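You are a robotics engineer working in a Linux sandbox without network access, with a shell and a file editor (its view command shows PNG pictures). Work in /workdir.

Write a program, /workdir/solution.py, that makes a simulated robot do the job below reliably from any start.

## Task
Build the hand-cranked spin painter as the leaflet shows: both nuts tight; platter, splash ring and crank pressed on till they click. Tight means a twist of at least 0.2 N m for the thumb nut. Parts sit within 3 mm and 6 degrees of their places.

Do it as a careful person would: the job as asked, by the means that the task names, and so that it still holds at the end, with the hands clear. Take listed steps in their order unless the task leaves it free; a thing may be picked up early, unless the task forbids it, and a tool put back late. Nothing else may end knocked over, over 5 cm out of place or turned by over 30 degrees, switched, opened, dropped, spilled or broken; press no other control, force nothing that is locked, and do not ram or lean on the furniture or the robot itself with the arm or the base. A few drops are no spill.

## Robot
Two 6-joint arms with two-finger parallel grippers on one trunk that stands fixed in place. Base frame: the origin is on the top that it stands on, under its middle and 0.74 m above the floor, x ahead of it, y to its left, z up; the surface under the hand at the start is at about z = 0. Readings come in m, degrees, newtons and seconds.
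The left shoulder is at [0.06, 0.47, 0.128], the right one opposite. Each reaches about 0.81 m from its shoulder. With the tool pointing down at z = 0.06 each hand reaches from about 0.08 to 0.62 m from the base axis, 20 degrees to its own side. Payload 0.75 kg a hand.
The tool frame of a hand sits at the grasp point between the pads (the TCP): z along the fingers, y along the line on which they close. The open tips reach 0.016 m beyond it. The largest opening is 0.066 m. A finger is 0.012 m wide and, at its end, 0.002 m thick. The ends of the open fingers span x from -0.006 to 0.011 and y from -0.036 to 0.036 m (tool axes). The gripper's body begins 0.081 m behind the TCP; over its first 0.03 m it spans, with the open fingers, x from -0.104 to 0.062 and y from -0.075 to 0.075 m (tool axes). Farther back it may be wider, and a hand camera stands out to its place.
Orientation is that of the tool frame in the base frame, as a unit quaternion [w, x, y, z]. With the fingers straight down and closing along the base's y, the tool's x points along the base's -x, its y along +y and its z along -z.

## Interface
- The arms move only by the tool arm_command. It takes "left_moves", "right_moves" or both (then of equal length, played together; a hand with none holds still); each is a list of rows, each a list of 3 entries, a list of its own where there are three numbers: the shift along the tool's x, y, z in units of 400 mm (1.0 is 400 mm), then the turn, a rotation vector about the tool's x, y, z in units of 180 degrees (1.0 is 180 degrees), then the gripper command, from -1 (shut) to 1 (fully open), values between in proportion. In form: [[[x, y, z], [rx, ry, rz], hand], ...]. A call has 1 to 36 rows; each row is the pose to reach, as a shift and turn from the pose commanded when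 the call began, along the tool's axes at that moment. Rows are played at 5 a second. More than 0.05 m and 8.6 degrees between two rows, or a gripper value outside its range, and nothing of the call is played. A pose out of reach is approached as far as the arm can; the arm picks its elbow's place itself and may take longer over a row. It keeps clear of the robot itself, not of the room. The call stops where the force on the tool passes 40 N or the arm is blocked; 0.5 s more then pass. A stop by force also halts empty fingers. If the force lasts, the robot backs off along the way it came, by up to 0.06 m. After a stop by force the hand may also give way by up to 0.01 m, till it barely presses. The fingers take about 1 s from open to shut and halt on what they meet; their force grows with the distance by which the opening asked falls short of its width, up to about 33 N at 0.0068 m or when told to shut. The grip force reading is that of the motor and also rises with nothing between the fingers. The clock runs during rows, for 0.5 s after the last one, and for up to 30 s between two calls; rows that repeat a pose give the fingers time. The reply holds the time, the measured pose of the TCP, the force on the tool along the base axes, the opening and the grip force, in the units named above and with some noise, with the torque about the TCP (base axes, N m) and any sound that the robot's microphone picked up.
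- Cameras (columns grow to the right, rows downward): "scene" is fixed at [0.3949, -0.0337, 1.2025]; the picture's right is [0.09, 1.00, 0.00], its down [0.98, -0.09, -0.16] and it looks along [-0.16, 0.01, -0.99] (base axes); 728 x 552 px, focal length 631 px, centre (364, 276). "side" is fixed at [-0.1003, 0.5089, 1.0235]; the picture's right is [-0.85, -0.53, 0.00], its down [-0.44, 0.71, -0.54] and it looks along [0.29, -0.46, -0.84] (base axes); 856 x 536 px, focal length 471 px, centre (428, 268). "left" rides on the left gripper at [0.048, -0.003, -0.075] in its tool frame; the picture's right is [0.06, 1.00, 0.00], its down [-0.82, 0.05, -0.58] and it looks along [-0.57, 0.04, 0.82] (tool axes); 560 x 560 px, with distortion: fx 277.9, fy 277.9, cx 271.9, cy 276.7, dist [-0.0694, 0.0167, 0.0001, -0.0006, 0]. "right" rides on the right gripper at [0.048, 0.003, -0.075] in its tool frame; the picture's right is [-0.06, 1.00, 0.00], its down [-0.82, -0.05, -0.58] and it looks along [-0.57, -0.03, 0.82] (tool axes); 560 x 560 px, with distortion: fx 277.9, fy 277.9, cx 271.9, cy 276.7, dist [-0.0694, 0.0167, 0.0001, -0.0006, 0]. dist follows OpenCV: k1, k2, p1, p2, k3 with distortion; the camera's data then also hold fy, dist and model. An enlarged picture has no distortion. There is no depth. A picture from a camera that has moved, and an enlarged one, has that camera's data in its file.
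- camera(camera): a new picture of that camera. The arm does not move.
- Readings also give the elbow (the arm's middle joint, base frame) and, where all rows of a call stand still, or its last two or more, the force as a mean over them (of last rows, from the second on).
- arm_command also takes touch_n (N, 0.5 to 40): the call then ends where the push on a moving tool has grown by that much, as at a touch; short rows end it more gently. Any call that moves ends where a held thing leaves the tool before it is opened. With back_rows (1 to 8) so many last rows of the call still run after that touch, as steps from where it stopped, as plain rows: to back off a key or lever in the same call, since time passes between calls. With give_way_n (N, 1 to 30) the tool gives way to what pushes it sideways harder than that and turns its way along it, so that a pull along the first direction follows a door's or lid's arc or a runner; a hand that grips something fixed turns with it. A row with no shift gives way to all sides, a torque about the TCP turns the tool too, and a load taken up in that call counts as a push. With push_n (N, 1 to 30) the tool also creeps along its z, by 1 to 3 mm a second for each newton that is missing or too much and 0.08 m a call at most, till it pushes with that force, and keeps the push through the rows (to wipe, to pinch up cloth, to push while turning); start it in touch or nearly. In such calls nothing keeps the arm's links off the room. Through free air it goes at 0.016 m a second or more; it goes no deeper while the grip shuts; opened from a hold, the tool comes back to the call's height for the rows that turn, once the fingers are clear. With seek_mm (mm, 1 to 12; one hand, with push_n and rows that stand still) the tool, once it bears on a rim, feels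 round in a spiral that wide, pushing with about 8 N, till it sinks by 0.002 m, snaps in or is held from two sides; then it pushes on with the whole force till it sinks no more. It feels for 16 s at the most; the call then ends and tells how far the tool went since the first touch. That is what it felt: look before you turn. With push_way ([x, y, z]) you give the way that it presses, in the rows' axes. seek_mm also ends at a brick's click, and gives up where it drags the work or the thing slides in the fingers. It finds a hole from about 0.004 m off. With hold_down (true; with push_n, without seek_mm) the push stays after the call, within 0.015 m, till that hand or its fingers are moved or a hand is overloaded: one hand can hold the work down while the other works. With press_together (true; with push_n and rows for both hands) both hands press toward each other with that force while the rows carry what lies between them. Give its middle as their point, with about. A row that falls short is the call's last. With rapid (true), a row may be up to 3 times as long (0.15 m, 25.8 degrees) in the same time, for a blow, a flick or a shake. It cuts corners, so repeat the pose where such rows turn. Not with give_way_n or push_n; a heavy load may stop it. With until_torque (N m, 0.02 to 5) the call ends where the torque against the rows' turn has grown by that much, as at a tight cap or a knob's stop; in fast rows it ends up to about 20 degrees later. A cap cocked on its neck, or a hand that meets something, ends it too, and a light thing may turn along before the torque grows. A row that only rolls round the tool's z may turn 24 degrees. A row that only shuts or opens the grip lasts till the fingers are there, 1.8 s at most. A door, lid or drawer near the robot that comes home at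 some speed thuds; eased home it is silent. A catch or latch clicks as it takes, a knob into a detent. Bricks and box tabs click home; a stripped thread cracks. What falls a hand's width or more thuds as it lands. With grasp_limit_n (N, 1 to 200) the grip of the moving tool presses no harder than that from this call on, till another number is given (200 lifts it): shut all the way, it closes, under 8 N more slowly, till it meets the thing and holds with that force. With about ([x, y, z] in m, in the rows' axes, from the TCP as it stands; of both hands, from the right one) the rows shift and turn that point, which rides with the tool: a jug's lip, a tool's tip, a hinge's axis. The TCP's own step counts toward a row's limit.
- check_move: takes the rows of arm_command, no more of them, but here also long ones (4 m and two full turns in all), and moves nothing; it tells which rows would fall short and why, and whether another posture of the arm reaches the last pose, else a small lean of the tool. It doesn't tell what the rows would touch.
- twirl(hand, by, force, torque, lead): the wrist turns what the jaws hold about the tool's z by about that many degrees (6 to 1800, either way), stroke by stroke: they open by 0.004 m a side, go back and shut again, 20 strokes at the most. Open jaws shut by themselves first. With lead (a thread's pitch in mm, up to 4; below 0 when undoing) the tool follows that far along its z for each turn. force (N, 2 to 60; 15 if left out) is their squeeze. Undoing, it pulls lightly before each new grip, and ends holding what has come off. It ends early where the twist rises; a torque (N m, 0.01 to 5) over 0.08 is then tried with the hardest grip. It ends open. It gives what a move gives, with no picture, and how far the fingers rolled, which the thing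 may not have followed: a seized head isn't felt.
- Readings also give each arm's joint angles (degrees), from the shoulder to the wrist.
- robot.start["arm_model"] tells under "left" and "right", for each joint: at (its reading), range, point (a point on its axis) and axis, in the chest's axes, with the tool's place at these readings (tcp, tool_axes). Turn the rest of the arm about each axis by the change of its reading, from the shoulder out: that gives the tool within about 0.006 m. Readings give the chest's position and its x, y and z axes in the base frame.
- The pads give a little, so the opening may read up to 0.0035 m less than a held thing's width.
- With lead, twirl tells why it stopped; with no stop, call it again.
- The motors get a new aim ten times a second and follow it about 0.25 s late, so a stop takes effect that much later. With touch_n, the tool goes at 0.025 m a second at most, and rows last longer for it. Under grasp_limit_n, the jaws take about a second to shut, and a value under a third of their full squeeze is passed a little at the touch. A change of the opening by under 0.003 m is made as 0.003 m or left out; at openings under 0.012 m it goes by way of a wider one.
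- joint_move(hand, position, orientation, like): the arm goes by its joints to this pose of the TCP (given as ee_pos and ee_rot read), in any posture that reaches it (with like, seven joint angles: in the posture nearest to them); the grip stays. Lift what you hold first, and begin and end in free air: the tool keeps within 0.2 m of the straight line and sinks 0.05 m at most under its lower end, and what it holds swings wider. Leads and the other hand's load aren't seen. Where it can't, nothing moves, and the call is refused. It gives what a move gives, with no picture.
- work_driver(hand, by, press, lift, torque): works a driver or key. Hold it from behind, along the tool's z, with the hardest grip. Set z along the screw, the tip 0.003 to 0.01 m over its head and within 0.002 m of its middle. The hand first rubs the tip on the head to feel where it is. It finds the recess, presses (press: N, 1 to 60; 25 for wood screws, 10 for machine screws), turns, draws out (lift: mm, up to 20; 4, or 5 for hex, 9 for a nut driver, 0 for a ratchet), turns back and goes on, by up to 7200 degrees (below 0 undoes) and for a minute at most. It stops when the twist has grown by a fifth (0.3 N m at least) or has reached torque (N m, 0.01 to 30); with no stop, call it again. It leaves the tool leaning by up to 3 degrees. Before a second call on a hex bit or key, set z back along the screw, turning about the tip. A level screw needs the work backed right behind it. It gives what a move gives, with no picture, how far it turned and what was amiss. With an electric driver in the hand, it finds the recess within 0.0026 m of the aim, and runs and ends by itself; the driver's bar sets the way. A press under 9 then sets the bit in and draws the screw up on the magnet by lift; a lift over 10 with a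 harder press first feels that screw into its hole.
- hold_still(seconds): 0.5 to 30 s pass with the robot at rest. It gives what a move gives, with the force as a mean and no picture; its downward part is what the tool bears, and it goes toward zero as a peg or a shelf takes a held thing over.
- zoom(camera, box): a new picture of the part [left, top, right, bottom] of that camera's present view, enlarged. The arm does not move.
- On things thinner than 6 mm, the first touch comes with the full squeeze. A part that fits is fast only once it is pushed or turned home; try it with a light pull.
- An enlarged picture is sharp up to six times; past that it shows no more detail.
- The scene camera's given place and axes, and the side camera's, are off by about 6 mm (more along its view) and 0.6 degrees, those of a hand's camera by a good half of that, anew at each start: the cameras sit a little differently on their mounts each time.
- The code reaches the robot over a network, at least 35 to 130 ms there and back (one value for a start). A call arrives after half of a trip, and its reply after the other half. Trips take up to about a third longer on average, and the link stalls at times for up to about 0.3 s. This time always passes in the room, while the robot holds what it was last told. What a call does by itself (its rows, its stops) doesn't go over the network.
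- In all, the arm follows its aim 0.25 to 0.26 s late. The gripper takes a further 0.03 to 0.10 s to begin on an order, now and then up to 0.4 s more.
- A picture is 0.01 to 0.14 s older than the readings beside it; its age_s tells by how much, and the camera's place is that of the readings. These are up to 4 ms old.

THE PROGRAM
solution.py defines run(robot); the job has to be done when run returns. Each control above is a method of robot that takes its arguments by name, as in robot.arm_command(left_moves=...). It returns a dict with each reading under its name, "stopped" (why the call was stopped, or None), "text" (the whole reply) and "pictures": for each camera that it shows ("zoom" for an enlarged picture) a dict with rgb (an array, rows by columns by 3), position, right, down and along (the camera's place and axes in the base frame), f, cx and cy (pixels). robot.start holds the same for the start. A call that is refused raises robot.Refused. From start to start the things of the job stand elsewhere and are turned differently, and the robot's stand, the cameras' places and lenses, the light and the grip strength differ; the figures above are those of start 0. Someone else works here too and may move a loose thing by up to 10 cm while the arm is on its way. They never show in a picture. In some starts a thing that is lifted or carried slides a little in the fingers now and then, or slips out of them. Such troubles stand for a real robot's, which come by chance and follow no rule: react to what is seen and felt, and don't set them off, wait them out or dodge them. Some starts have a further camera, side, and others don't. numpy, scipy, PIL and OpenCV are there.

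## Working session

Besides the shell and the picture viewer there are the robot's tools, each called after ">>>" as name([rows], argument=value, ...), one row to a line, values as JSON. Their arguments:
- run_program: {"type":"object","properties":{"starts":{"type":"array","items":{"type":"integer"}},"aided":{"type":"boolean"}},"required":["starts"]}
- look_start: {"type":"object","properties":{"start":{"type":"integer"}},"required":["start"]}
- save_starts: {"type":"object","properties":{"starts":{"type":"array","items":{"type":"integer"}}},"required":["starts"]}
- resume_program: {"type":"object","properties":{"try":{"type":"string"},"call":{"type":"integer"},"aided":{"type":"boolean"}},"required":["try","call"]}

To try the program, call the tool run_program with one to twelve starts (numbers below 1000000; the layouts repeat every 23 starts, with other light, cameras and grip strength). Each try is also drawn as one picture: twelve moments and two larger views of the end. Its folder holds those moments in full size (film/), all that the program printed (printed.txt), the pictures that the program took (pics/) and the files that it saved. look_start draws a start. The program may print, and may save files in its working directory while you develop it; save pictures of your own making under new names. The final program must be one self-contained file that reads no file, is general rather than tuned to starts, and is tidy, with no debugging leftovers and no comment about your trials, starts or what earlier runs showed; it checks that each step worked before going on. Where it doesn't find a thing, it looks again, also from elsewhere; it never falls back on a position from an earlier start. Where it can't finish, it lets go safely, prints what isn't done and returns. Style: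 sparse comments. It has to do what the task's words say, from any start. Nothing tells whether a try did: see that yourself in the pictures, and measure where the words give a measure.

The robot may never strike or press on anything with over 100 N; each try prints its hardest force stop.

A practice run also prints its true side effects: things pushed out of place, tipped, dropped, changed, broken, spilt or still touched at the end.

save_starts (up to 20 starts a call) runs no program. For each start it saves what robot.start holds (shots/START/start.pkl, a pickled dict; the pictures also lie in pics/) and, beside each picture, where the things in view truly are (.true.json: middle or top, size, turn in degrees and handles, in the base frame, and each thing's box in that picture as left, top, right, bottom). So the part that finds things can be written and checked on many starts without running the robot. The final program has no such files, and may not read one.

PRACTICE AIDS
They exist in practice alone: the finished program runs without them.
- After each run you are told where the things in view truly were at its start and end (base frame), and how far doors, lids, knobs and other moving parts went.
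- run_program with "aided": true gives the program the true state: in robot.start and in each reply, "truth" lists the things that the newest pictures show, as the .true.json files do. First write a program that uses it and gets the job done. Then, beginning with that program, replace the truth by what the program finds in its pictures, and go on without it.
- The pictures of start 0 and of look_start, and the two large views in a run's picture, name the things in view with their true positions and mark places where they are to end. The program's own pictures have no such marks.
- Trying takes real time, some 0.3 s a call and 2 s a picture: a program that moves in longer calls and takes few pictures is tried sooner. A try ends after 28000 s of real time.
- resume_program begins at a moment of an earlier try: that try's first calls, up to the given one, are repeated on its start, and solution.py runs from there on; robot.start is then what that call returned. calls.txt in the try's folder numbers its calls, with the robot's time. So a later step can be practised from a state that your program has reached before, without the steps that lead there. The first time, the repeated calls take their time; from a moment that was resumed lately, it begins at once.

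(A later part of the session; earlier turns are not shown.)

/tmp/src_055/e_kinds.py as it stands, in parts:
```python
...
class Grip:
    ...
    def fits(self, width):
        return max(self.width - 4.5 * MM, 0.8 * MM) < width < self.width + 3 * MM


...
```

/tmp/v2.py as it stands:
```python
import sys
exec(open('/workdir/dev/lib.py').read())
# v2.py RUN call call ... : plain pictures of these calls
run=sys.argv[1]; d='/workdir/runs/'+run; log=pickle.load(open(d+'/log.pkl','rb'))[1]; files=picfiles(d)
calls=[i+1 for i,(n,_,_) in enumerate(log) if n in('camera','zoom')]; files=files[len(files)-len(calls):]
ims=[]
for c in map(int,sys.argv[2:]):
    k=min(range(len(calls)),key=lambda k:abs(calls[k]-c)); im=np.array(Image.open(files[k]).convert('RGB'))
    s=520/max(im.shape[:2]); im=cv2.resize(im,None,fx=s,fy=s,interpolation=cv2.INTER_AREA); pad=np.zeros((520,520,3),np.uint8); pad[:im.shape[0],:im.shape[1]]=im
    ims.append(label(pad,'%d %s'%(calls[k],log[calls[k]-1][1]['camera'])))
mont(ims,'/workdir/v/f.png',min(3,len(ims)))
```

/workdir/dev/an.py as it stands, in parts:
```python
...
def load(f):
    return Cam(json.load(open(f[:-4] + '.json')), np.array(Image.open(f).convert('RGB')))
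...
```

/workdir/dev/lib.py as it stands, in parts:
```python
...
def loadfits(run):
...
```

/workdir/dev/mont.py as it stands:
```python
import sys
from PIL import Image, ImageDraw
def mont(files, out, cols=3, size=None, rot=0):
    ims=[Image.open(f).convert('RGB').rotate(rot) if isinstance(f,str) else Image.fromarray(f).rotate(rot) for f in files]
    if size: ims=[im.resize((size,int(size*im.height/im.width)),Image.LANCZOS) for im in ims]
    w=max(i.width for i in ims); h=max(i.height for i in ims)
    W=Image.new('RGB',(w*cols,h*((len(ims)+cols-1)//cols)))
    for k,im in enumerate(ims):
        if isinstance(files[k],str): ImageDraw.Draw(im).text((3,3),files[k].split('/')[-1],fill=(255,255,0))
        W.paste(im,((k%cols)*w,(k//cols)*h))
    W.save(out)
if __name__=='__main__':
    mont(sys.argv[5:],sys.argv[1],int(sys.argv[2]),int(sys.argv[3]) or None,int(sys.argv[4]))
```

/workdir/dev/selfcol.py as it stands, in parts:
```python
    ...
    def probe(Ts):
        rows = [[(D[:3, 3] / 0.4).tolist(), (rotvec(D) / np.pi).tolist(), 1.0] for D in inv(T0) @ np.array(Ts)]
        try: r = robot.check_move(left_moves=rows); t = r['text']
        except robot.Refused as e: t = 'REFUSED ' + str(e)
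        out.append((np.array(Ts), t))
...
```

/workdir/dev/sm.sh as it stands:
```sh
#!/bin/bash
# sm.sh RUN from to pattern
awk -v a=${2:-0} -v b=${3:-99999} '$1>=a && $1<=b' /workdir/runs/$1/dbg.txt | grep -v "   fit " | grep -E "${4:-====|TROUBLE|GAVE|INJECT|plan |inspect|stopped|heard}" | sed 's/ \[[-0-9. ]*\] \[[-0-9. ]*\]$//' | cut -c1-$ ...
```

>>> run_program(starts=[18,19,20,21,22,39])

```text
start 18: the program ran to its end; ended at 686 s after 498 calls; force stops 0; side effects: none; picture: runs/055_start18/film.png
truly, at the start (base frame, m): spinner base middle [0.289, -0.196, 0.038], turned -91.0 degrees; axle collar middle [0.268, -0.494, 0.004], turned 105.0 degrees; axle collar middle [0.127, -0.57, 0.004], turned 55.0 degrees; axle collar middle [0.265, -0.431, 0.004], turned 79.0 degrees; large gear middle [0.384, -0.462, 0.026], turned -65.0 degrees; medium gear middle [0.54, -0.462, 0.013], turned -44.0 degrees; small gear middle [0.374, -0.597, 0.03], turned -172.0 degrees; bridge plate middle [0.399, -0.081, 0.02], turned -90.0 degrees; long spacer middle [0.188, -0.236, 0.018], turned -116.0 degrees; washer middle [0.479, -0.282, 0.014], turned -93.0 degrees; long spacer middle [0.524, -0.577, 0.018], turned 149.0 degrees; washer middle [0.477, -0.334, 0.014], turned -93.0 degrees; splash tub middle [0.228, 0.227, 0.028], turned -134.0 degrees; small blank canvas middle [0.361, 0.314, 0.009], turned -94.0 degrees; thumb nut middle [0.48, -0.054, 0.007], turned -39.0 degrees; thumb nut middle [0.137, -0.214, 0.007], turned 173.0 degrees
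truly, at the end (base frame, m): spinner base middle [0.289, -0.196, 0.038], turned -91.0 degrees; axle collar middle [0.29, -0.138, 0.022], turned 165.0 degrees; axle collar middle [0.127, -0.57, 0.004], turned 55.0 degrees; axle collar middle [0.289, -0.183, 0.022], turned 125.0 degrees; large gear middle [0.384, -0.462, 0.026], turned -65.0 degrees; medium gear middle [0.54, -0.462, 0.013], turned -44.0 degrees; small gear middle [0.374, -0.597, 0.03], turned -172.0 degrees; bridge plate middle [0.399, -0.081, 0.02], turned -90.0 degrees; long spacer middle [0.188, -0.236, 0.018], turned -116.0 degrees; washer middle [0.479, -0.282, 0.014], turned -93.0 degrees; long spacer middle [0.524, -0.577, 0.018], turned 149.0 degrees; washer middle [0.477, -0.334, 0.014], turned -93.0 degrees; splash tub middle [0.228, 0.227, 0.028], turned -134.0 degrees; small blank canvas middle [0.361, 0.314, 0.009], turned -94.0 degrees; thumb nut middle [0.48, -0.054, 0.007], turned -39.0 degrees; thumb nut middle [0.137, -0.214, 0.007], turned 173.0 degrees
axle collar: it is not clear which way round the base lies
axle collar: no hand can bring the axle collar
axle collar: no hand can bring the axle collar
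axle collar: the arm fell short of a pose
axle collar: the arm fell short of a pose
axle collar: no hand can bring the axle collar
axle collar: the arm fell short of a pose
axle collar: no hand can bring the axle collar
axle collar: the arm fell short of a pose
axle collar: no hand can bring the axle collar
axle collar: the arm fell short of a pose
axle collar: no hand can bring the axle collar
axle collar: the arm fell short of a pose
GAVE UP 2
2 e} could not be fitted")
<run_path>.Failed: the axle collar could not be fitted

start 19: the program ran to its end; ended at 1471 s after 1271 calls; force stops 0; side effects: none; picture: runs/055_start19/film.png
truly, at the start (base frame, m): spinner base middle [0.242, -0.13, 0.038], turned -88.0 degrees; axle collar middle [0.038, -0.227, 0.004], turned 28.0 degrees; axle collar middle [0.179, -0.339, 0.004], turned 47.0 degrees; axle collar middle [0.13, -0.129, 0.004], turned 21.0 degrees; large gear middle [0.348, -0.399, 0.026], turned 7.0 degrees; medium gear middle [0.529, -0.517, 0.013], turned -164.0 degrees; small gear middle [0.361, -0.551, 0.03], turned 91.0 degrees; bridge plate middle [0.371, -0.133, 0.02], turned -89.0 degrees; long spacer middle [0.191, -0.428, 0.018], turned -121.0 degrees; washer middle [0.432, -0.213, 0.014], turned -94.0 degrees; long spacer middle [0.236, -0.602, 0.018], turned -119.0 degrees; washer middle [0.429, -0.265, 0.014], turned -94.0 degrees; splash tub middle [0.23, 0.135, 0.028], turned -90.0 degrees; small blank canvas middle [0.081, 0.105, 0.009], turned -166.0 degrees; thumb nut middle [0.082, -0.174, 0.007], turned 82.0 degrees; thumb nut middle [0.436, 0.023, 0.007], turned 65.0 degrees
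truly, at the end (base frame, m): spinner base middle [0.233, -0.137, 0.038], turned -87.0 degrees; large gear middle [0.237, -0.203, 0.052], turned 42.0 degrees; medium gear middle [0.232, -0.123, 0.039], turned -96.0 degrees; bridge plate middle [0.233, -0.136, 0.061], turned -87.0 degrees; long spacer middle [0.241, -0.281, 0.035], turned -71.0 degrees; splash tub middle [0.23, -0.077, 0.089], turned -72.0 degrees; small blank canvas middle [0.23, -0.077, 0.1], turned -177.0 degrees; thumb nut middle [0.225, 0.008, 0.07], turned 61.0 degrees; thumb nut middle [0.241, -0.281, 0.069], turned 14.0 degrees; platter middle [0.23, -0.077, 0.089], turned -176.0 degrees; splash ring middle [0.23, -0.077, 0.122], turned 38.0 degrees; crank middle [0.238, -0.22, 0.083], turned -87.0 degrees; flower strainer middle [0.39, 0.49, 0.027], turned -90.0 degrees; measuring cup middle [0.305, 0.458, 0.024], turned -90.0 degrees; yellow spout cap middle [0.237, 0.488, 0.012], turned 90.0 degrees; split cup middle [0.31, 0.57, 0.025], turned -84.0 degrees
platter: the platter lies otherwise than it had seemed
done 1469.4 2895

start 20: the program ran to its end; ended at 1589 s after 1300 calls; force stops 0; side effects: none; picture: runs/055_start20/film.png
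truly, at the start (base frame, m): spinner base middle [0.292, 0.021, 0.038], turned -92.0 degrees; axle collar middle [0.26, -0.201, 0.004], turned -168.0 degrees; axle collar middle [0.128, -0.035, 0.004], turned -54.0 degrees; axle collar middle [0.272, -0.383, 0.004], turned 20.0 degrees; large gear middle [0.412, -0.249, 0.026], turned 84.0 degrees; medium gear middle [0.09, -0.274, 0.013], turned -13.0 degrees; small gear middle [0.33, -0.487, 0.03], turned 178.0 degrees; bridge plate middle [0.41, 0.02, 0.02], turned -90.0 degrees; long spacer middle [0.166, -0.084, 0.018], turned -55.0 degrees; washer middle [0.499, -0.091, 0.014], turned -90.0 degrees; long spacer middle [0.158, -0.205, 0.018], turned -135.0 degrees; washer middle [0.499, -0.143, 0.014], turned -90.0 degrees; splash tub middle [0.135, 0.259, 0.028], turned 4.0 degrees; small blank canvas middle [0.443, 0.482, 0.009], turned -98.0 degrees; thumb nut middle [0.468, 0.004, 0.007], turned -104.0 degrees; thumb nut middle [0.123, 0.054, 0.007], turned -106.0 degrees
truly, at the end (base frame, m): spinner base middle [0.278, 0.019, 0.038], turned -95.0 degrees; large gear middle [0.273, -0.048, 0.052], turned 85.0 degrees; medium gear middle [0.279, 0.032, 0.039], turned 3.0 degrees; bridge plate middle [0.278, 0.02, 0.061], turned -95.0 degrees; long spacer middle [0.29, 0.164, 0.035], turned -88.0 degrees; washer middle [0.266, -0.126, 0.062], turned -158.0 degrees; long spacer middle [0.267, -0.125, 0.036], turned 141.0 degrees; washer middle [0.29, 0.163, 0.062], turned -13.0 degrees; splash tub middle [0.282, 0.078, 0.089], turned 45.0 degrees; small blank canvas middle [0.283, 0.078, 0.1], turned 175.0 degrees; thumb nut middle [0.267, -0.125, 0.07], turned -53.0 degrees; thumb nut middle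 [0.29, 0.164, 0.069], turned 1.0 degrees; platter middle [0.283, 0.078, 0.089], turned 85.0 degrees; splash ring middle [0.282, 0.078, 0.122], turned 13.0 degrees; crank middle [0.272, -0.065, 0.083], turned -94.0 degrees; measuring cup middle [0.355, 0.608, 0.024], turned -90.0 degrees
long spacer: the long spacer was not where it had been seen
long spacer: the arm did not get where it was sent
long spacer: the arm did not get where it was sent
washer: the arm did not get where it was sent
platter: the fingers missed the platter
done 1586.9 2897

start 21: the program ran to its end; ended at 1656 s after 1332 calls; force stops 0; side effects: none; picture: runs/055_start21/film.png
truly, at the start (base frame, m): spinner base middle [0.287, 0.028, 0.038], turned -97.0 degrees; axle collar middle [0.165, 0.095, 0.004], turned 75.0 degrees; axle collar middle [0.066, -0.291, 0.004], turned -179.0 degrees; axle collar middle [0.557, -0.393, 0.004], turned 174.0 degrees; large gear middle [0.374, -0.306, 0.026], turned -7.0 degrees; medium gear middle [0.389, -0.449, 0.013], turned 53.0 degrees; small gear middle [0.304, -0.429, 0.03], turned 126.0 degrees; bridge plate middle [0.132, 0.129, 0.009], turned 88.0 degrees; long spacer middle [0.133, -0.309, 0.018], turned 143.0 degrees; washer middle [0.482, -0.099, 0.014], turned -94.0 degrees; long spacer middle [0.252, -0.204, 0.018], turned -133.0 degrees; washer middle [0.478, -0.151, 0.014], turned -94.0 degrees; splash tub middle [0.252, 0.286, 0.028], turned 90.0 degrees; small blank canvas middle [0.422, 0.432, 0.009], turned -135.0 degrees; thumb nut middle [0.482, 0.042, 0.007], turned 154.0 degrees; thumb nut middle [0.454, 0.182, 0.007], turned -86.0 degrees
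truly, at the end (base frame, m): spinner base middle [0.281, 0.024, 0.038], turned -97.0 degrees; large gear middle [0.272, -0.042, 0.052], turned 29.0 degrees; medium gear middle [0.283, 0.038, 0.039], turned 165.0 degrees; bridge plate middle [0.28, 0.025, 0.061], turned -97.0 degrees; washer middle [0.299, 0.168, 0.062], turned -43.0 degrees; long spacer middle [0.299, 0.168, 0.035], turned -158.0 degrees; splash tub middle [0.288, 0.084, 0.089], turned 113.0 degrees; small blank canvas middle [0.289, 0.083, 0.1], turned 172.0 degrees; thumb nut middle [0.262, -0.119, 0.069], turned 135.0 degrees; thumb nut middle [0.3, 0.168, 0.069], turned 25.0 degrees; platter middle [0.288, 0.083, 0.089], turned 82.0 degrees; splash ring middle [0.288, 0.084, 0.122], turned 7.0 degrees; crank middle [0.27, -0.059, 0.083], turned -98.0 degrees; measuring cup middle [0.355, 0.608, 0.024], turned -90.0 degrees; flower strainer middle [0.44, 0.64, 0.027], turned -90.0 degrees; split cup middle [0.36, 0.72, 0.025], turned -84.0 degrees
axle collar: the hand met something on its way down
axle collar: the hand met something on its way down
axle collar: the hand met something on its way down
done 1653.3 2868

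start 22: the program ran to its end; ended at 1574 s after 1384 calls; force stops 0; side effects: none; picture: runs/055_start22/film.png
truly, at the start (base frame, m): spinner base middle [0.253, -0.173, 0.038], turned 84.0 degrees; axle collar middle [0.243, -0.509, 0.004], turned 113.0 degrees; axle collar middle [0.623, -0.328, 0.004], turned -143.0 degrees; axle collar middle [0.104, -0.001, 0.004], turned 21.0 degrees; large gear middle [0.455, -0.379, 0.026], turned 85.0 degrees; medium gear middle [0.332, -0.465, 0.013], turned 31.0 degrees; small gear middle [0.394, -0.59, 0.03], turned -77.0 degrees; bridge plate middle [0.424, -0.121, 0.02], turned -91.0 degrees; long spacer middle [0.593, -0.372, 0.018], turned 115.0 degrees; washer middle [0.491, -0.127, 0.014], turned -88.0 degrees; long spacer middle [0.198, -0.384, 0.018], turned 78.0 degrees; washer middle [0.492, -0.179, 0.014], turned -88.0 degrees; splash tub middle [0.264, 0.113, 0.028], turned 139.0 degrees; small blank canvas middle [0.287, 0.429, 0.009], turned -119.0 degrees; thumb nut middle [0.125, -0.063, 0.007], turned -38.0 degrees; thumb nut middle [0.498, -0.01, 0.007], turned 87.0 degrees
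truly, at the end (base frame, m): spinner base middle [0.244, -0.182, 0.038], turned 86.0 degrees; axle collar middle [0.249, -0.115, 0.022], turned 124.0 degrees; axle collar middle [0.24, -0.241, 0.022], turned 63.0 degrees; large gear middle [0.249, -0.116, 0.052], turned 95.0 degrees; medium gear middle [0.243, -0.195, 0.039], turned 78.0 degrees; small gear middle [0.24, -0.241, 0.056], turned -124.0 degrees; bridge plate middle [0.244, -0.183, 0.061], turned 86.0 degrees; long spacer middle [0.254, -0.038, 0.035], turned -86.0 degrees; long spacer middle [0.235, -0.327, 0.035], turned 91.0 degrees; washer middle [0.254, -0.038, 0.062], turned -170.0 degrees; splash tub middle [0.24, -0.242, 0.089], turned 122.0 degrees; small blank canvas middle [0.24, -0.242, 0.1], turned 86.0 degrees; thumb nut middle [0.235, -0.327, 0.069], turned -53.0 degrees; thumb nut middle [0.254, -0.038, 0.069], turned 155.0 degrees; platter middle [0.24, -0.241, 0.089], turned -94.0 degrees; splash ring middle [0.24, -0.242, 0.122], turned 77.0 degrees
done 1572.9 2795

start 39: the program ran to its end; ended at 853 s after 702 calls; force stops 0; side effects: none; picture: runs/055_start39/film.png
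truly, at the start (base frame, m): spinner base middle [0.283, -0.308, 0.038], turned -88.0 degrees; axle collar middle [0.174, -0.366, 0.004], turned -65.0 degrees; axle collar middle [0.419, -0.669, 0.004], turned -108.0 degrees; axle collar middle [0.209, -0.594, 0.004], turned -160.0 degrees; large gear middle [0.411, -0.571, 0.026], turned -168.0 degrees; medium gear middle [0.266, -0.685, 0.013], turned -23.0 degrees; small gear middle [0.55, -0.566, 0.03], turned 125.0 degrees; bridge plate middle [0.402, -0.308, 0.02], turned -86.0 degrees; long spacer middle [0.133, -0.29, 0.018], turned 136.0 degrees; washer middle [0.476, -0.377, 0.014], turned -77.0 degrees; long spacer middle [0.098, -0.585, 0.018], turned -107.0 degrees; washer middle [0.488, -0.428, 0.014], turned -77.0 degrees; splash tub middle [0.253, -0.053, 0.028], turned -93.0 degrees; small blank canvas middle [0.375, 0.176, 0.009], turned 161.0 degrees; thumb nut middle [0.474, -0.266, 0.007], turned -4.0 degrees; thumb nut middle [0.496, -0.172, 0.007], turned 143.0 degrees
truly, at the end (base frame, m): spinner base middle [0.284, -0.307, 0.038], turned -88.0 degrees; large gear middle [0.286, -0.374, 0.052], turned -169.0 degrees; medium gear middle [0.284, -0.293, 0.039], turned 68.0 degrees; small gear middle [0.283, -0.247, 0.056], turned -58.0 degrees; bridge plate middle [0.402, -0.308, 0.02], turned -86.0 degrees; long spacer middle [0.28, -0.162, 0.036], turned 117.0 degrees; washer middle [0.476, -0.377, 0.014], turned -77.0 degrees; long spacer middle [0.098, -0.585, 0.018], turned -107.0 degrees; washer middle [0.488, -0.428, 0.014], turned -77.0 degrees; splash tub middle [0.253, -0.053, 0.028], turned -93.0 degrees; small blank canvas middle [0.375, 0.176, 0.009], turned 161.0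 degrees; thumb nut middle [0.474, -0.266, 0.007], turned -4.0 degrees; thumb nut middle [0.496, -0.172, 0.007], turned 143.0 degrees; platter middle [0.142, 0.178, 0.013], turned -90.0 degrees; splash ring middle [0.422, -0.016, 0.012], turned 6.0 degrees; crank middle [0.299, -0.561, 0.01], turned -107.0 degrees
long spacer: the arm fell short of a pose
long spacer: the arm fell short of a pose
long spacer: the arm fell short of a pose
long spacer: the arm fell short of a pose
long spacer: the arm fell short of a pose
long spacer: the arm fell short of a pose
long spacer: the arm fell short of a pose
long spacer: the arm fell short of a pose
long spacer: the arm fell short of a pose
long spacer: the arm fell short of a pose
long spacer: the arm fell short of a pose
long spacer: the arm fell short of a pose
GAVE UP 7
7 e} could not be fitted")
<run_path>.Failed: the long spacer could not be fitted
```

```bash
cd /workdir/dev; ./sm.sh 055_start18 0 500 "====|TROUBLE|GAVE|orient|inspect|arm_command|joint_move" 260 | head -50; grep -E " plan " ../runs/055_start18/dbg.txt | cut -c1-220; echo; grep -E " plan |orient" ../runs/055_start39/dbg.txt | cut -c1-220 | tail -16; ./sm.sh 055_start39 380 480 "TROUBLE|inspect|arm_command|joint_move" 400 | head -12
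```

```text
 161 ==== seat 0 axle collar real 328 clock 178.5
 163 orient [0.  0.1] ['(0.00 -0.36 0.00 | 0.00 0.00 0.18)', '(0.34 -0.40 0.00 | 0.00 0.00 -0.09)']
 165 orient [0.  0.1] ['(-0.36 -0.02 0.00 | 0.00 0.00 -0.07)', '(-0.59 -7.99 0.00 | 0.00 0.00 -0.06)']
 167 orient [0.42 0.26] ['(-0.18 -0.31 0.00 | 0.00 0.00 -0.10)', '(-0.36 -8.11 0.00 | 0.00 0.00 -0.09)']
 167 TROUBLE it is not clear which way round the base lies 
 186 orient [0.   0.15] ['(0.11 0.12 0.00 | 0.00 0.00 0.03)', '(0.05 -4.14 0.00 | 0.00 0.00 -0.42)']
 188 orient [0.   0.15] ['(-0.01 0.06 0.00 | 0.00 0.00 0.09)', '(-0.13 -7.87 0.00 | 0.00 0.00 0.08)']
 190 orient [0.36 0.15] ['(-0.09 0.00 0.00 | 0.00 0.00 0.28)', '(0.15 -0.94 0.00 | 0.00 0.00 0.08)']
 195 inspect axle collar [267.4 -494.1 0.0 | 0.0 tilt 0.0] 0.83 1.00 
 226 ==== seat 1 axle collar real 454 clock 263.4
 231 inspect axle collar [264.4 -431.3 0.0 | 0.0 tilt 0.0] 0.84 1.00 
 280 ==== seat 2 axle collar real 519 clock 304.6
 282 inspect axle collar [126.8 -570.6 0.8 | 0.0 tilt 0.0] 0.82 0.38 
 282 TROUBLE no hand can bring the axle collar 
 301 inspect axle collar [126.8 -570.8 0.3 | 0.0 tilt 0.0] 0.83 1.00 
 301 TROUBLE no hand can bring the axle collar 
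 319    [arm_command] right hand out of reach, approached as far as the arm can: row 19 (row 19: the arm would meet the robot's body; short by 0.01 m and 0.0 degrees)
 319 TROUBLE the arm fell short of a pose 
 339    [arm_command] right hand out of reach, approached as far as the arm can: row 19 (row 19: the arm would meet the robot's body; short by 0.01 m and 0.0 degrees)
 339 TROUBLE the arm fell short of a pose 
 360 inspect axle collar [126.7 -570.6 0.4 | 0.0 tilt 0.0] 0.81 0.00 
 360 TROUBLE no hand can bring the axle collar 
 378    [arm_command] right hand out of reach, approached as far as the arm can: row 19 (row 19: the arm would meet the robot's body; short by 0.007 m and 0.0 degrees)
 378 TROUBLE the arm fell short of a pose 
 399 inspect axle collar [126.7 -570.5 0.5 | 0.0 tilt 0.0] 0.83 1.00 
 399 TROUBLE no hand can bring the axle collar 
 417    [arm_command] right hand out of reach, approached as far as the arm can: row 19 (row 19: the arm would meet the robot's body; short by 0.008 m and 0.0 degrees)
 417 TROUBLE the arm fell short of a pose 
 438 inspect axle collar [127.0 -570.5 0.6 | 0.0 tilt 0.0] 0.84 0.46 
 438 TROUBLE no hand can bring the axle collar 
 456    [arm_command] right hand out of reach, approached as far as the arm can: row 19 (row 19: the arm would meet the robot's body; short by 0.008 m and 0.0 degrees)
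 456 TROUBLE the arm fell short of a pose 
 477 inspect axle collar [126.8 -570.7 0.5 | 0.0 tilt 0.0] 0.83 0.96 
 477 TROUBLE no hand can bring the axle collar 
 495    [arm_command] right hand out of reach, approached as far as the arm can: row 19 (row 19: the arm would meet the robot's body; short by 0.007 m and 0.0 degrees)
 495 TROUBLE the arm fell short of a pose 
 495 GAVE UP
 190 plan axle collar [267.6 -493.8 0.0 | 0.0 tilt 0.0] direct right 0.0 0.0 0.0 [ -7. -11. 147.   0.  44.  -1.] [ 55.  18. 103.   1.  58.   1.]
 226 plan axle collar [264.7 -430.8 0.0 | 0.0 tilt 0.0] direct right 0.0 0.0 0.0 [ 11. -11. 147.   1.  44.   1.] [ 51.  12. 112.   1.  55.  -2.]

 266 plan small gear [552.9 -563.2 0.0 | 4.9 tilt 0.0] direct right 0.4 0.4 0.0 [-12.  35.  76.   1.  70. 101.] [ 44.   2. 122.   1.  57. -20.]
 303 plan medium gear [269.6 -683.0 0.0 | -8.2 tilt 0.0] direct right 0.1 0.0 0.1 [-46.   3. 127.   1.  51. -10.] [ 38.  -3. 128.   1.  56. -19.]
 352 plan large gear [413.6 -568.8 0.0 | 2.7 tilt 0.0] direct right 0.1 0.0 0.1 [-16.  14. 112.   1.  56.  -4.] [ 22.  -9. 136.   1.  55.  35.]
 391 plan long spacer [135.3 -288.2 0.0 | 0.0 tilt 0.0] direct right 0.0 0.0 0.0 [ 66. -17. 147.   1.  50.   4.] [ 53.  13. 108.   1.  61.   4.]
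 441 plan long spacer [100.5 -583.7 0.0 | 0.0 tilt 0.0] direct right 6.4 4.6 1.8 [-84. -16. 150.   9.  66.  14.] [ 17.  -2. 131. -14.  68. -39.]
 464 plan long spacer [100.5 -583.7 0.0 | 0.0 tilt 0.0] direct right 8.4 6.6 1.8 [-84. -16. 150.   9.  66.  14.] [-12.  -6. 136.  21.  63.  47.]
 487 plan long spacer [100.5 -583.7 0.0 | 0.0 tilt 0.0] direct right 9.8 5.8 4.0 [-52.  -8. 146. -10.  71. -18.] [ 22.   4. 127. -18.  75. -33.]
 510 plan long spacer [100.5 -583.7 0.0 | 0.0 tilt 0.0] direct right 10.1 6.0 4.0 [-94.  -9. 148.  14.  70.  16.] [-15.   3. 129.  22.  74.  30.]
 533 plan long spacer [100.5 -583.7 0.0 | 0.0 tilt 0.0] direct right 11.8 7.8 4.0 [-52.  -8. 146. -10.  71. -18.] [-21.  -5. 138.  32.  64.  46.]
 556 plan long spacer [100.5 -583.7 0.0 | 0.0 tilt 0.0] direct right 12.1 8.0 4.0 [-94.  -9. 148.  14.  70.  16.] [ 29.  -3. 136. -28.  66. -49.]
 579 plan long spacer [100.5 -583.7 0.0 | 0.0 tilt 0.0] direct right 12.8 8.5 4.3 [ -93.  -11.  149.   15.   71. -164.] [-14. -27. 157.  40.  36. -79.]
 602 plan long spacer [100.5 -583.7 0.0 | 0.0 tilt 0.0] direct right 13.4 8.8 4.6 [-52.  -9. 147. -11.  72. 162.] [ -22.  -16.  148.   41.   52. -113.]
 626 plan long spacer [100.5 -583.7 0.0 | 0.0 tilt 0.0] direct right 14.4 12.6 1.8 [-84. -16. 150.   9.  66.  14.] [ 22.  -8. 138. -21.  61. -60.]
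 649 plan long spacer [100.5 -583.7 0.0 | 0.0 tilt 0.0] direct right 15.0 7.9 7.1 [-41.  -1. 145. -16.  75. -18.] [-13.  12. 121.  20.  85.  19.]
 672 plan long spacer [100.5 -583.7 0.0 | 0.0 tilt 0.0] direct right 15.2 10.5 4.8 [ -93.  -11.  149.   15.   71. -164.] [ 30.  -9. 142. -33.  61. 121.]
 695 plan long spacer [100.5 -583.7 0.0 | 0.0 tilt 0.0] direct right 15.4 8.3 7.1 [-105.   -3.  147.   20.   74.   15.] [-23.   5. 131.  32.  76.  31.]
 396 inspect long spacer [135.3 -289.1 0.0 | 0.0 tilt 0.0] 0.87 0.67 
 445    [arm_command] right hand out of reach, approached as far as the arm can: row 24 (row 24: the arm would meet the robot's body; short by 0.008 m and 0.0 degrees)
 445 TROUBLE the arm fell short of a pose 
 468    [arm_command] right hand out of reach, approached as far as the arm can: row 10 (row 10: the arm would meet the robot's body; short by 0.01 m and 0.0 degrees)
 468 TROUBLE the arm fell short of a pose 
```

```bash
cd /workdir; cat src/b_arm.py
```

```text
# ---------------------------------------------------------------- arms

PINCH = shift(3.5 * MM, 0, 16.5 * MM)
FINGER = [Convex([(-2, -0.5, 18), (10, -0.5, 19), (-2, 2.5, 17), (10, 2.5, 18),
                  (-23, 7, -55), (28, 7, -55), (-23, 33, -55), (28, 33, -55)]),
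          box((-23, 6, -90), (34, 45, -50))]
HAND = [box((-36, -76, -150), (36, 76, -80)), box((30, -22, -90), (64, 22, -70)), Round(45, -240, -140),
        Convex([(x, y, z) for x, z in ((-105, -80), (-115, -111), (-115, -170), (64, -170), (64, -80)) for y in (-30, 30)])]
UPPER_ARM, FOREARM = box((-15, -50, 0), (60, 50, 300)), Round(38, -40, 300)


def fingers(width):
    """Both fingers, in the tool's frame."""
    one = placed(FINGER, shift(y=width / 2))
    return one + placed(one, np.diag([1.0, -1.0, 1.0, 1.0]))


def reachable(q):
    return np.isfinite(q).all()


class Arm:
    """One arm. Joint vectors are as the motors read them; poses are the true ones."""

    UPPER, FORE, HAND = np.array([0.0595, 0.0, 0.3]), 0.3, 0.1997
    OPEN = 0.066
    LOW = np.array([-170, -95, 8, -170, 15, -168]) * DEG
    HIGH = np.array([170, 66, 170, 170, 120, 168]) * DEG
    STIFFNESS = np.array([55, 265, 240, 65, 70, 10])
    PROBES = np.r_[np.zeros((1, 6)), 1e-5 * np.eye(6)]
    CUBE = np.array(list(itertools.product(np.linspace(-1, 1, 9), repeat=3)))

    def __init__(self, robot, side):
        self.robot, self.side = robot, side
        model = robot.start["arm_model"][side]
        self.shoulder = np.round(np.add(model["point"][1], robot.start["chest position"]), 3)
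        s = np.sign(model["axis"][0][2])
        self.signs = np.array([s, 1, 1, s, 1, s])
        self.error, self.sounds = np.zeros(20), []
        self.read(robot.start)
        self.aim, self.grip, self.adrift = self.q.copy(), 1.0, True
        self.slack = np.zeros(6)
        self.lens = Picture(robot.start["pictures"][side], side)
        self.mount = inv(self.chain(self.q)[-1]) @ self.lens.given

    def chain(self, q):
        """Frames of shoulder, elbow, wrist and tool."""
        q = np.asarray(q)
        shoulder = shift(*self.shoulder) @ turn(2, q[..., 0]) @ turn(1, q[..., 1])
        elbow = shoulder @ shift(*self.UPPER) @ turn(1, q[..., 2])
        wrist = elbow @ shift(z=self.FORE) @ turn(2, q[..., 3]) @ turn(1, q[..., 4])
        return shoulder, elbow, wrist, wrist @ turn(2, q[..., 5]) @ shift(z=self.HAND)

    def solve(self, T):
        """Joints of the ideal arm for poses; not a number where there are none."""
        w = T[..., :3, 3] - self.HAND * T[..., :3, 2] - self.shoulder
        a, d = norm(self.UPPER), norm(w)
        d = np.where((d > 0.05) & (d < a + self.FORE), d, np.nan)
        bend = np.arctan2(self.UPPER[0], self.UPPER[2])
        q1 = np.arctan2(w[..., 1], w[..., 0])
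        q2 = np.arccos(w[..., 2] / d) - np.arccos((a * a + d * d - self.FORE ** 2) / (2 * a * d)) - bend
        q3 = np.arccos((d * d - a * a - self.FORE ** 2) / (2 * a * self.FORE)) + bend
        R = turn(1, -q2 - q3) @ turn(2, -q1) @ T
        return np.stack([q1, q2, q3, np.arctan2(R[..., 1, 2], R[..., 0, 2]),
                         np.arccos(R[..., 2, 2].clip(-1, 1)), np.arctan2(R[..., 2, 1], -R[..., 2, 0])], -1)

    @staticmethod
    def levers(q):
        """How gravity bears on shoulder, elbow and wrist."""
        hand = np.sin(q[..., 1] + q[..., 2] + q[..., 4])
        fore = np.sin(q[..., 1] + q[..., 2]) + hand / 3
        return np.stack([0 * hand, 1.5 * np.sin(q[..., 1] + 0.2) + fore, fore, 0 * hand, hand, 0 * hand], -1)

    def bias(self, q, error=None):
        """What the joints truly stand at beyond their readings: offsets and sag."""
        e = self.error if error is None else error
        return e[:6] + self.levers(q) * (0, e[12], e[13], 0, e[14], 0)

    def friction(self, q):
        """How far an aim must lead its joint before that moves."""
        return ((0.3, 0.33, 0.55, 0.07, 0.1, 0.2) + self.levers(q) * (0, 0.21, 0, 0, 0, 0)) * DEG

    def lead(self, q, way):
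        return q + np.sign(way) * self.friction(q) - self.levers(q) * (0, 0.68, 0.73, 0, 0, 0) * DEG

    def strain(self):
        """How far each aim leads its joint now, within the joint's friction."""
        return np.clip(self.aim - self.lead(self.q, 0), -self.friction(self.q), self.friction(self.q))

    def stand(self, error=None):
        """How the arm's foot sits differently from its model."""
        e = self.error if error is None else error
        return shift(*self.shoulder) @ twist([*e[15:], 0]) @ shift(*-self.shoulder)

    def tool(self, q=None, error=None):
        q = self.q if q is None else q
        return self.stand(error) @ self.chain(q + self.bias(q, error))[-1]

    def camera(self, q=None, error=None):
        e = self.error if error is None else error
        return self.tool(q, e) @ twist(e[6:12]) @ self.mount

    def joints(self, T):
        """Readings at which the tool truly has these poses; not a number where it cannot."""
        q = self.solve(inv(self.stand()) @ T)
        q = q - self.bias(q - self.error[:6])
        return np.where(self.allows(q)[..., None], q, np.nan)

    def allows(self, q):
        return np.all((q > self.LOW) & (q < self.HIGH), -1)

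    def shoulder_room(self, q):
        """How far the hand is from the zone round the shoulder that the robot refuses to enter."""
        knuckles = apply(self.chain(q)[-1], [(0, -0.04, -0.11), (0, 0.04, -0.11)]) - (*self.shoulder[:2], 0.105)
        return norm(knuckles.clip((-1, -1, 0))).min() - 0.146

    def read(self, reply):
        self.reply = reply
        w, x, y, z = reply[self.side + "_ee_rot"]
        T = frame(Rotation.from_quat([x, y, z, w]).as_matrix(), reply[self.side + "_ee_pos"])
        q = np.delete(reply[self.side + "_joint angles"], 2) * self.signs * DEG
        F = self.chain(q + self.PROBES)[-1]
        J = (F[1:, :3, 3] - F[0, :3, 3]).T / 1e-5
        # The place is read more finely than the angles, so it corrects them.
        self.q = q + J.T @ np.linalg.solve(J @ J.T + 0.01 * np.eye(3), T[:3, 3] - F[0, :3, 3])
        self.width = reply[self.side + "_grip_width"]
        self.force = np.array(reply.get(self.side + "_mean force", reply[self.side + "_force"]))
        self.sounds += [reply["heard"]] if "heard" in reply else []
        self.twist = -T[:3, 2] @ reply[self.side + "_ft_torque"]
        return reply

    def play(self, path, grip=None, **options):
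        """Sends the motors' aims through these joint vectors, one a row."""
        if not reachable(path):
            raise Failed("a pose is out of reach")
        self.grip = self.grip if grip is None else grip
        aim, q = self.aim, self.q
        for k in range(0, len(path), 36):
            rows = [[(D[:3, 3] / 0.4).tolist(), (rotvec(D) / np.pi).tolist(), float(self.grip)]
                    for D in inv(self.chain(self.aim)[-1]) @ self.chain(path[k:k + 36])[-1]]
            reply = self.read(self.robot.arm_command(**{self.side + "_moves": rows}, **options))
            self.aim = np.array(path[k:k + 36][-1])
            short = "out of reach" in reply["text"]
            if reply["stopped"] or short:
                self.aim, self.adrift = self.q.copy(), True
                if short:
                    raise Failed("the arm fell short of a pose")
                if "left the tool" in reply["text"]:
                    raise Failed("the part slipped out of the fingers")
                break
        band, moved = self.friction(self.q), self.q - q
        expected = np.where(abs(moved) > 0.15 * DEG, np.sign(moved) * band,
                            np.clip(self.slack + self.aim - aim - moved, -band, band))
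        self.slack = (expected + self.strain()) / 2
        return reply

    def rows(self, waypoints, last, step=0.035, angle=7.5 * DEG):
        """Joint vectors from `last` through the waypoints, a row apart."""
        if not reachable(waypoints):
            raise Failed("a pose is out of reach")
        path = []
        for q in waypoints:
            F = self.chain(np.linspace(last, q, 9))[-1]
            metres = 8 * norm(np.diff(F[:, :3, 3], axis=0)).max()
            turned = 8 * max(norm(rotvec(inv(a) @ b)) for a, b in zip(F, F[1:]))
            n = int(np.ceil(max(metres / step, turned / angle, 1e-6)))
            path += list(np.linspace(last, q, n + 1)[1:])
            last = q
        return path

    def anchor(self):
        """Makes the aim known again after a call was cut short."""
        if self.adrift:
            self.aim, self.adrift = self.lead(self.q, 0), False
            T = self.chain(self.aim)[-1]
            self.read(self.robot.joint_move(hand=self.side, position=T[:3, 3].tolist(),
                                            orientation=np.roll(Rotation.from_matrix(T[:3, :3]).as_quat(), 1).tolist()))
            self.slack = self.strain()

    def travel(self, waypoints, grip=None, step=0.035):
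        self.anchor()
        aims, way = [], np.zeros(6)
        for last, q in zip([self.q, *waypoints], waypoints):
            way = np.where(abs(q - last) > 0.05 * DEG, q - last, way)
            aims.append(self.lead(q, way))
        reply = self.play(self.rows(aims, self.aim, step), grip)
        self.slack = self.strain()
        return reply

    def rates(self, at):
        """How a frame on the tool moves with the joints, and the joints with a pure shift of the aim."""
        true, ideal = (np.array([difference(T, F[0]) for T in F[1:]]).T / 1e-5
                       for F in (self.tool(self.q + self.PROBES) @ at, self.chain(self.q + self.PROBES)[-1]))
        return true, np.linalg.inv(ideal)[:, :3]

    def shifted(self, shifts):
        """Aims that keep the present one's orientation, which the robot follows only in coarse steps."""
        return self.solve(np.array([shift(*d) for d in shifts]) @ self.chain(self.aim)[-1])

    def glide(self, goal, at):
        """Brings a frame that rides with the tool to a point, allowing for the slack of each joint."""
        J, per_shift = self.rates(at)
        best = wanted = goal - (self.tool() @ at)[:3, 3]
        band = self.friction(self.q)
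        for span in (9 * MM, 2 * MM, 0.5 * MM):
            shifts = best + span * self.CUBE
            pull = self.slack + shifts @ per_shift.T
            misses = (pull - pull.clip(-band, band)) @ J[:3].T - wanted
            best = shifts[(norm(misses * (1, 1, 0.4)) ** 2 + (shifts - wanted) ** 2 @ (0.008, 0.008, 0.001)).argmin()]
        self.play(self.shifted(np.linspace(0, best, 2 + int(norm(best) / 0.012))[1:]))

    def relax(self):
        """Stops pushing on whatever the tool has met."""
        self.anchor()
        self.play(np.linspace(self.aim, self.lead(self.q, 0), 5)[1:])

    def roll(self, to, step, **options):
        """Turns the last joint alone, by a step a row."""
        rows = 2 + int(abs(to - self.aim[5]) / step)
        return self.play(np.linspace(self.aim, [*self.aim[:5], to], rows)[1:], **options)

    def give(self, at, force):
        """How far the joints yield when a frame on the tool pushes with this force."""
        return self.rates(at)[0][:3].T @ force / self.STIFFNESS

    def bear(self, q, at, force):
        """Aims at which the joints stand at q while a frame on the tool pushes with this force."""
        give = self.give(at, force)
        return self.lead(q, np.where(abs(give) > 0.1 * DEG, give, 0)) + give

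    def outward(self, point):
        return unit((point - self.shoulder) * (1, 1, 0))

    def opening(self, width):
        return float(np.clip(2 * width / self.OPEN - 1, -1, 1))

    def frames(self, q):
        return self.stand() @ np.array(self.chain(q + self.bias(q)))

    def solids(self):
        shoulder, elbow, _, tool = self.frames(self.q)
        return [UPPER_ARM.moved(shoulder), FOREARM.moved(elbow), *placed(HAND + fingers(self.width), tool)]

    def look(self, box=None):
        if box is None:
            data = self.robot.camera(camera=self.side)["pictures"][self.side]
        else:
            data = self.robot.zoom(camera=self.side, box=[int(b) for b in box])["pictures"]["zoom"]
        picture = Picture(data, self.side)
        picture.joints = self.solve(picture.given @ inv(self.mount))
        picture.masks = placed(fingers(self.width), inv(twist(self.error[6:12]) @ self.mount))
        picture.T = self.camera(picture.joints)
        return picture
```

```bash
cd /workdir/dev; export PYTHONPATH=.:$PYTHONPATH; grep orient ../runs/055_*/dbg.txt | cut -c9-60; cat selfcol.py; cat /tmp/v1.py; python /tmp/v2.py 055_start18 163 165 167 188 190 282
```

```text
055_start18/dbg.txt: 163       fit 60 orient pic 89 
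055_start18/dbg.txt: 163       fit 61 orient pic 89 
055_start18/dbg.txt: 163 orient [0.  0.1] ['(0.00 -0
055_start18/dbg.txt: 165       fit 68 orient pic 90 
055_start18/dbg.txt: 165       fit 69 orient pic 90 
055_start18/dbg.txt: 165 orient [0.  0.1] ['(-0.36 -
055_start18/dbg.txt: 167       fit 76 orient pic 91 
055_start18/dbg.txt: 167       fit 77 orient pic 91 
055_start18/dbg.txt: 167 orient [0.42 0.26] ['(-0.18
055_start18/dbg.txt: 186       fit 84 orient pic 107
055_start18/dbg.txt: 186       fit 85 orient pic 107
055_start18/dbg.txt: 186 orient [0.   0.15] ['(0.11 
055_start18/dbg.txt: 188       fit 92 orient pic 108
055_start18/dbg.txt: 188       fit 93 orient pic 108
055_start18/dbg.txt: 188 orient [0.   0.15] ['(-0.01
055_start18/dbg.txt: 190       fit 100 orient pic 10
055_start18/dbg.txt: 190       fit 101 orient pic 10
055_start18/dbg.txt: 190 orient [0.36 0.15] ['(-0.09
055_start19/dbg.txt: 123       fit 60 orient pic 79 
055_start19/dbg.txt: 123       fit 61 orient pic 79 
055_start19/dbg.txt: 123 orient [0. 0.] ['(0.30 -0.0
055_start19/dbg.txt: 125       fit 68 orient pic 80 
055_start19/dbg.txt: 125       fit 69 orient pic 80 
055_start19/dbg.txt: 125 orient [0. 0.] ['(0.06 -0.0
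055_start19/dbg.txt: 127       fit 76 orient pic 81 
055_start19/dbg.txt: 127       fit 77 orient pic 81 
055_start19/dbg.txt: 127 orient [0.56 0.2 ] ['(0.03 
055_start20/dbg.txt:  71       fit 60 orient pic 32 
055_start20/dbg.txt:  71       fit 61 orient pic 32 
055_start20/dbg.txt:  71 orient [0.5  0.17] ['(0.37 
055_start21/dbg.txt:  71       fit 60 orient pic 32 
055_start21/dbg.txt:  71       fit 61 orient pic 32 
055_start21/dbg.txt:  71 orient [0.   0.06] ['(0.63 
055_start21/dbg.txt:  73       fit 68 orient pic 33 
055_start21/dbg.txt:  73       fit 69 orient pic 33 
055_start21/dbg.txt:  73 orient [0.48 0.16] ['(0.05 
055_start21/dbg.txt: 104       fit 80 orient pic 53 
055_start21/dbg.txt: 104       fit 81 orient pic 53 
055_start21/dbg.txt: 104 orient [0.46 0.  ] ['(0.44 
055_start22/dbg.txt: 161       fit 60 orient pic 91 
055_start22/dbg.txt: 161       fit 61 orient pic 91 
055_start22/dbg.txt: 161 orient [0.   0.08] ['(-0.34
055_start22/dbg.txt: 163       fit 68 orient pic 92 
055_start22/dbg.txt: 163       fit 69 orient pic 92 
055_start22/dbg.txt: 163 orient [0.49 0.14] ['(0.70 
055_start39/dbg.txt: 119       fit 60 orient pic 75 
055_start39/dbg.txt: 119       fit 61 orient pic 75 
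055_start39/dbg.txt: 119 orient [0. 0.] ['(-0.13 -0.
055_start39/dbg.txt: 121       fit 68 orient pic 76 
055_start39/dbg.txt: 121       fit 69 orient pic 76 
055_start39/dbg.txt: 121 orient [0.17 0.49] ['(0.25 

def run(robot):
    arm = Arm(robot, 'left'); out = []
    T0 = arm.chain(arm.q)[-1]
    def probe(Ts):
        rows = [[(D[:3, 3] / 0.4).tolist(), (rotvec(D) / np.pi).tolist(), 1.0] for D in inv(T0) @ np.array(Ts)]
        try: r = robot.check_move(left_moves=rows); t = r['text']
        except robot.Refused as e: t = 'REFUSED ' + str(e)
        out.append((np.array(Ts), t))
    zs = [0.2] + list(np.arange(0.15, -0.001, -0.005))
    for b in (0, -70):
        for r in (0.12, 0.14, 0.16, 0.18, 0.2):
            for roll in (0, 30, 60, 90, 135):
                xy = arm.shoulder[:2] + r * np.array([np.cos(b * DEG), np.sin(b * DEG)])
                probe([tool_pose((*xy, z), (b + roll) * DEG) for z in zs])
    for b in (0, 45, 90):
        for r in (0.07, 0.1, 0.13, 0.16):
            for yaw in (-180, -135, -90, -45, 0, 45):
                probe([tool_pose((r * np.cos(b * DEG), r * np.sin(b * DEG), z), yaw * DEG) for z in zs])
    pickle.dump(out, open('probe.pkl', 'wb'))
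import sys; sys.path.insert(0,'/workdir/dev')
from lib import *
ims=[]
for arg in sys.argv[1:]:
    run,calls=arg.split(':'); fits=loadfits(run)
    for c in map(int,calls.split(',')):
        fs=[f for f in fits if f['picture'].call==c]; f=max(fs,key=lambda f:f['out'][1]); p=f['picture']; sc=330/p.rgb.shape[1]
        ims.append(label(overlay(p,placed(f['solids'],f['out'][0]),f['others'],sc,im=cv2.resize(p.rgb,None,fx=sc,fy=sc,interpolation=cv2.INTER_AREA)),'%s %d %.2f'%(run[-2:],c,f['out'][1])))
    del fits
mont(ims,'/workdir/v/f.png',min(4,len(ims)))
```

View /workdir/v/f.png

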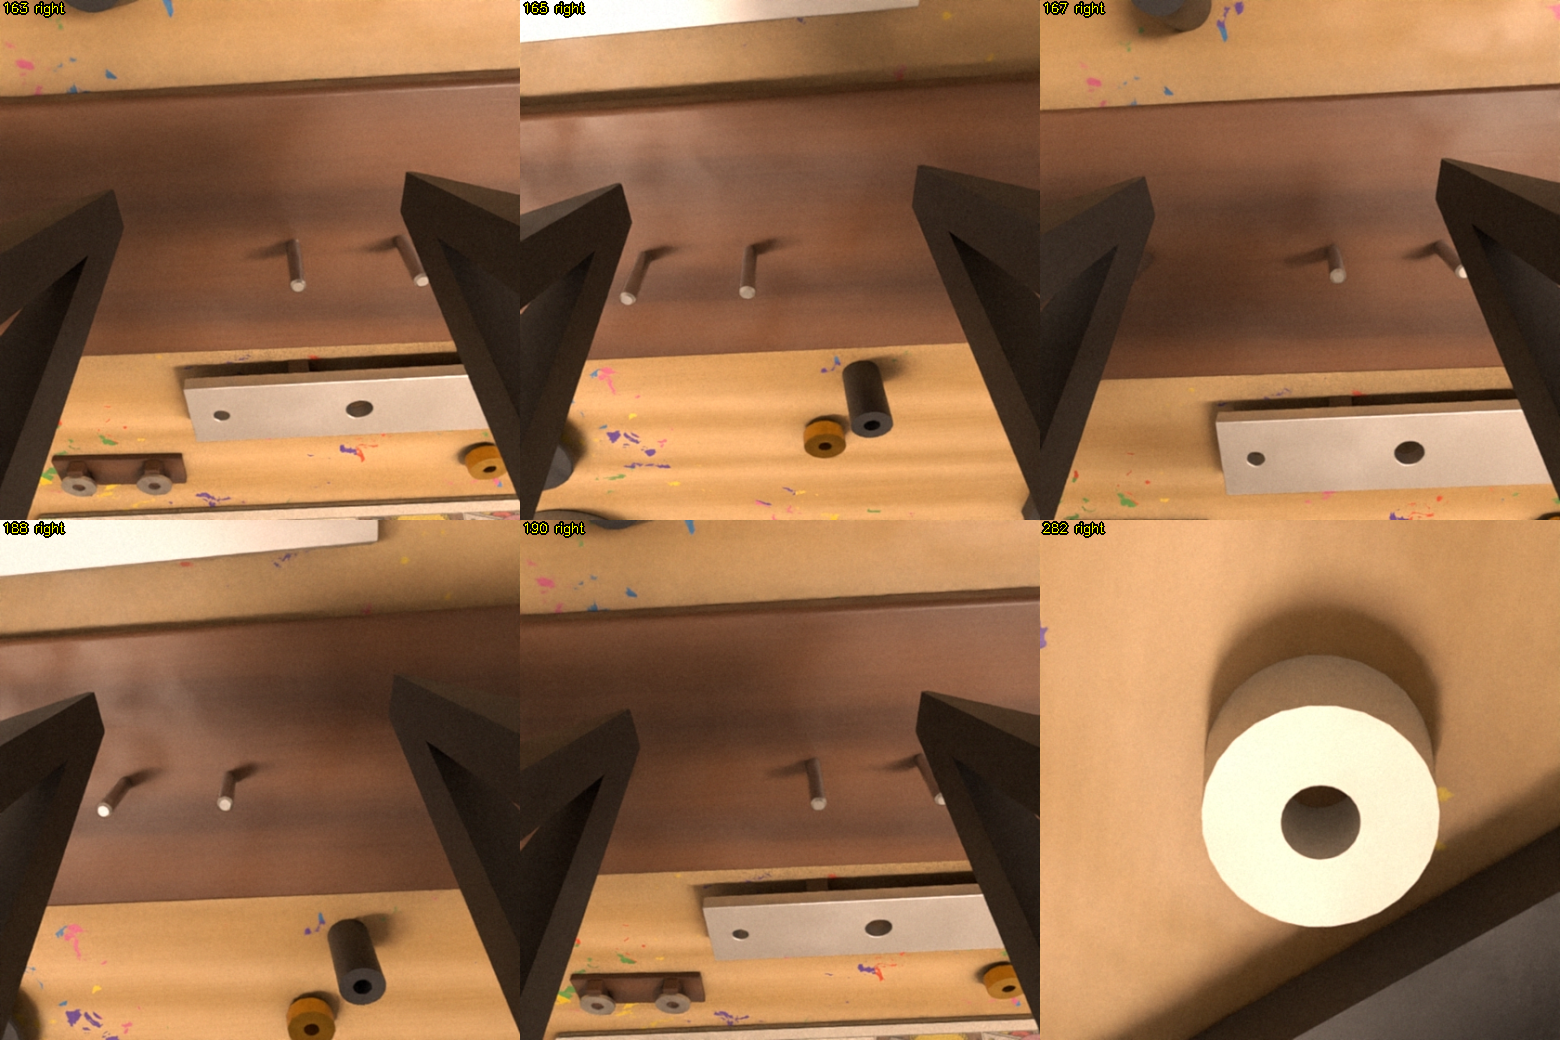

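```bash
cd /workdir/dev; export PYTHONPATH=.:$PYTHONPATH; cat > o5.py <<'EOF'
from lib import *
for r in sorted(glob.glob('/workdir/runs/055_*')):
    run=os.path.basename(r); fits=[f for f in loadfits(run) if 'orient' in f['by']]
    for k in range(0,len(fits),8):
        f=fits[k:k+8]; print(run,f[0]['picture'].call,' | '.join('%.2f (%s)'%(f[w]['out'][1],' '.join('%.2f'%g['out'][1] for g in f[2+3*w:5+3*w])) for w in (0,1)))
EOF
python o5.py; ls ../runs/*/probe.pkl; python - <<'EOF'
import pickle,glob
for f in glob.glob('/workdir/runs/*/probe.pkl')[:1]:
    o=pickle.load(open(f,'rb')); print(len(o)); print(o[0][1][:900]); print(o[30][1][:600])
EOF
grep -h "robot's body" ../runs/0[45]*/dbg.txt | wc -l; grep -c "robot's body" ../runs/0[45]*/dbg.txt | grep -v ":0"
```

```text
055_start18 163 0.62 (0.64 0.68 0.00) | 0.29 (0.22 0.10 0.57)
055_start18 165 0.63 (0.63 0.67 0.00) | 0.44 (0.00 0.12 0.63)
055_start18 167 0.65 (0.48 0.67 0.42) | 0.47 (0.41 0.16 0.49)
055_start18 186 0.59 (0.66 0.64 0.00) | 0.36 (0.54 0.15 0.49)
055_start18 188 0.63 (0.73 0.56 0.00) | 0.48 (0.00 0.13 0.73)
055_start18 190 0.63 (0.63 0.68 0.36) | 0.29 (0.20 0.12 0.00)
055_start19 123 0.68 (0.75 0.67 0.00) | 0.43 (0.00 0.14 0.75)
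055_start19 125 0.62 (0.66 0.67 0.00) | 0.30 (0.00 0.12 0.54)
055_start19 127 0.69 (0.60 0.65 0.56) | 0.52 (0.56 0.20 0.59)
055_start20 71 0.56 (0.59 0.69 0.50) | 0.41 (0.51 0.17 0.58)
055_start21 71 0.63 (0.66 0.73 0.00) | 0.29 (0.06 0.09 0.57)
055_start21 73 0.70 (0.67 0.65 0.48) | 0.54 (0.54 0.10 0.67)
055_start21 104 0.59 (0.70 0.69 0.46) | 0.31 (0.28 0.12 0.00)
055_start22 161 0.67 (0.72 0.74 0.00) | 0.30 (0.38 0.08 0.68)
055_start22 163 0.58 (0.49 0.71 0.82) | 0.30 (0.71 0.06 0.59)
055_start39 119 0.24 (0.10 0.12 0.00) | 0.61 (0.68 0.62 0.00)
055_start39 121 0.39 (0.24 0.17 0.65) | 0.67 (0.60 0.59 0.49)
../runs/044_start7/probe.pkl
122
left hand would fall short: row 18, 19, 20, 21, 22, 23, 24, 25, 26, 27, 28, 29, 30, 31, 32 (row 18: the arm would meet the robot's body; short by 0.003 m and 0.0 degrees; no clear posture reaches the last pose from here; it does with the tool turned by [0.0, 30.0, 0.0] degrees about the base axes)
left hand would fall short: row 29, 30, 31, 32 (row 29: the arm would meet the robot's body; short by 0.003 m and 0.0 degrees; no clear posture reaches the last pose from here; it does with the tool turned by [14.0, 5.0, 0.0] degrees about the base axes)
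62
../runs/043_start7/dbg.txt:41
../runs/045_start10/dbg.txt:1
../runs/047_start25/dbg.txt:1
../runs/048_start56/dbg.txt:1
../runs/055_start18/dbg.txt:6
../runs/055_start39/dbg.txt:12
```

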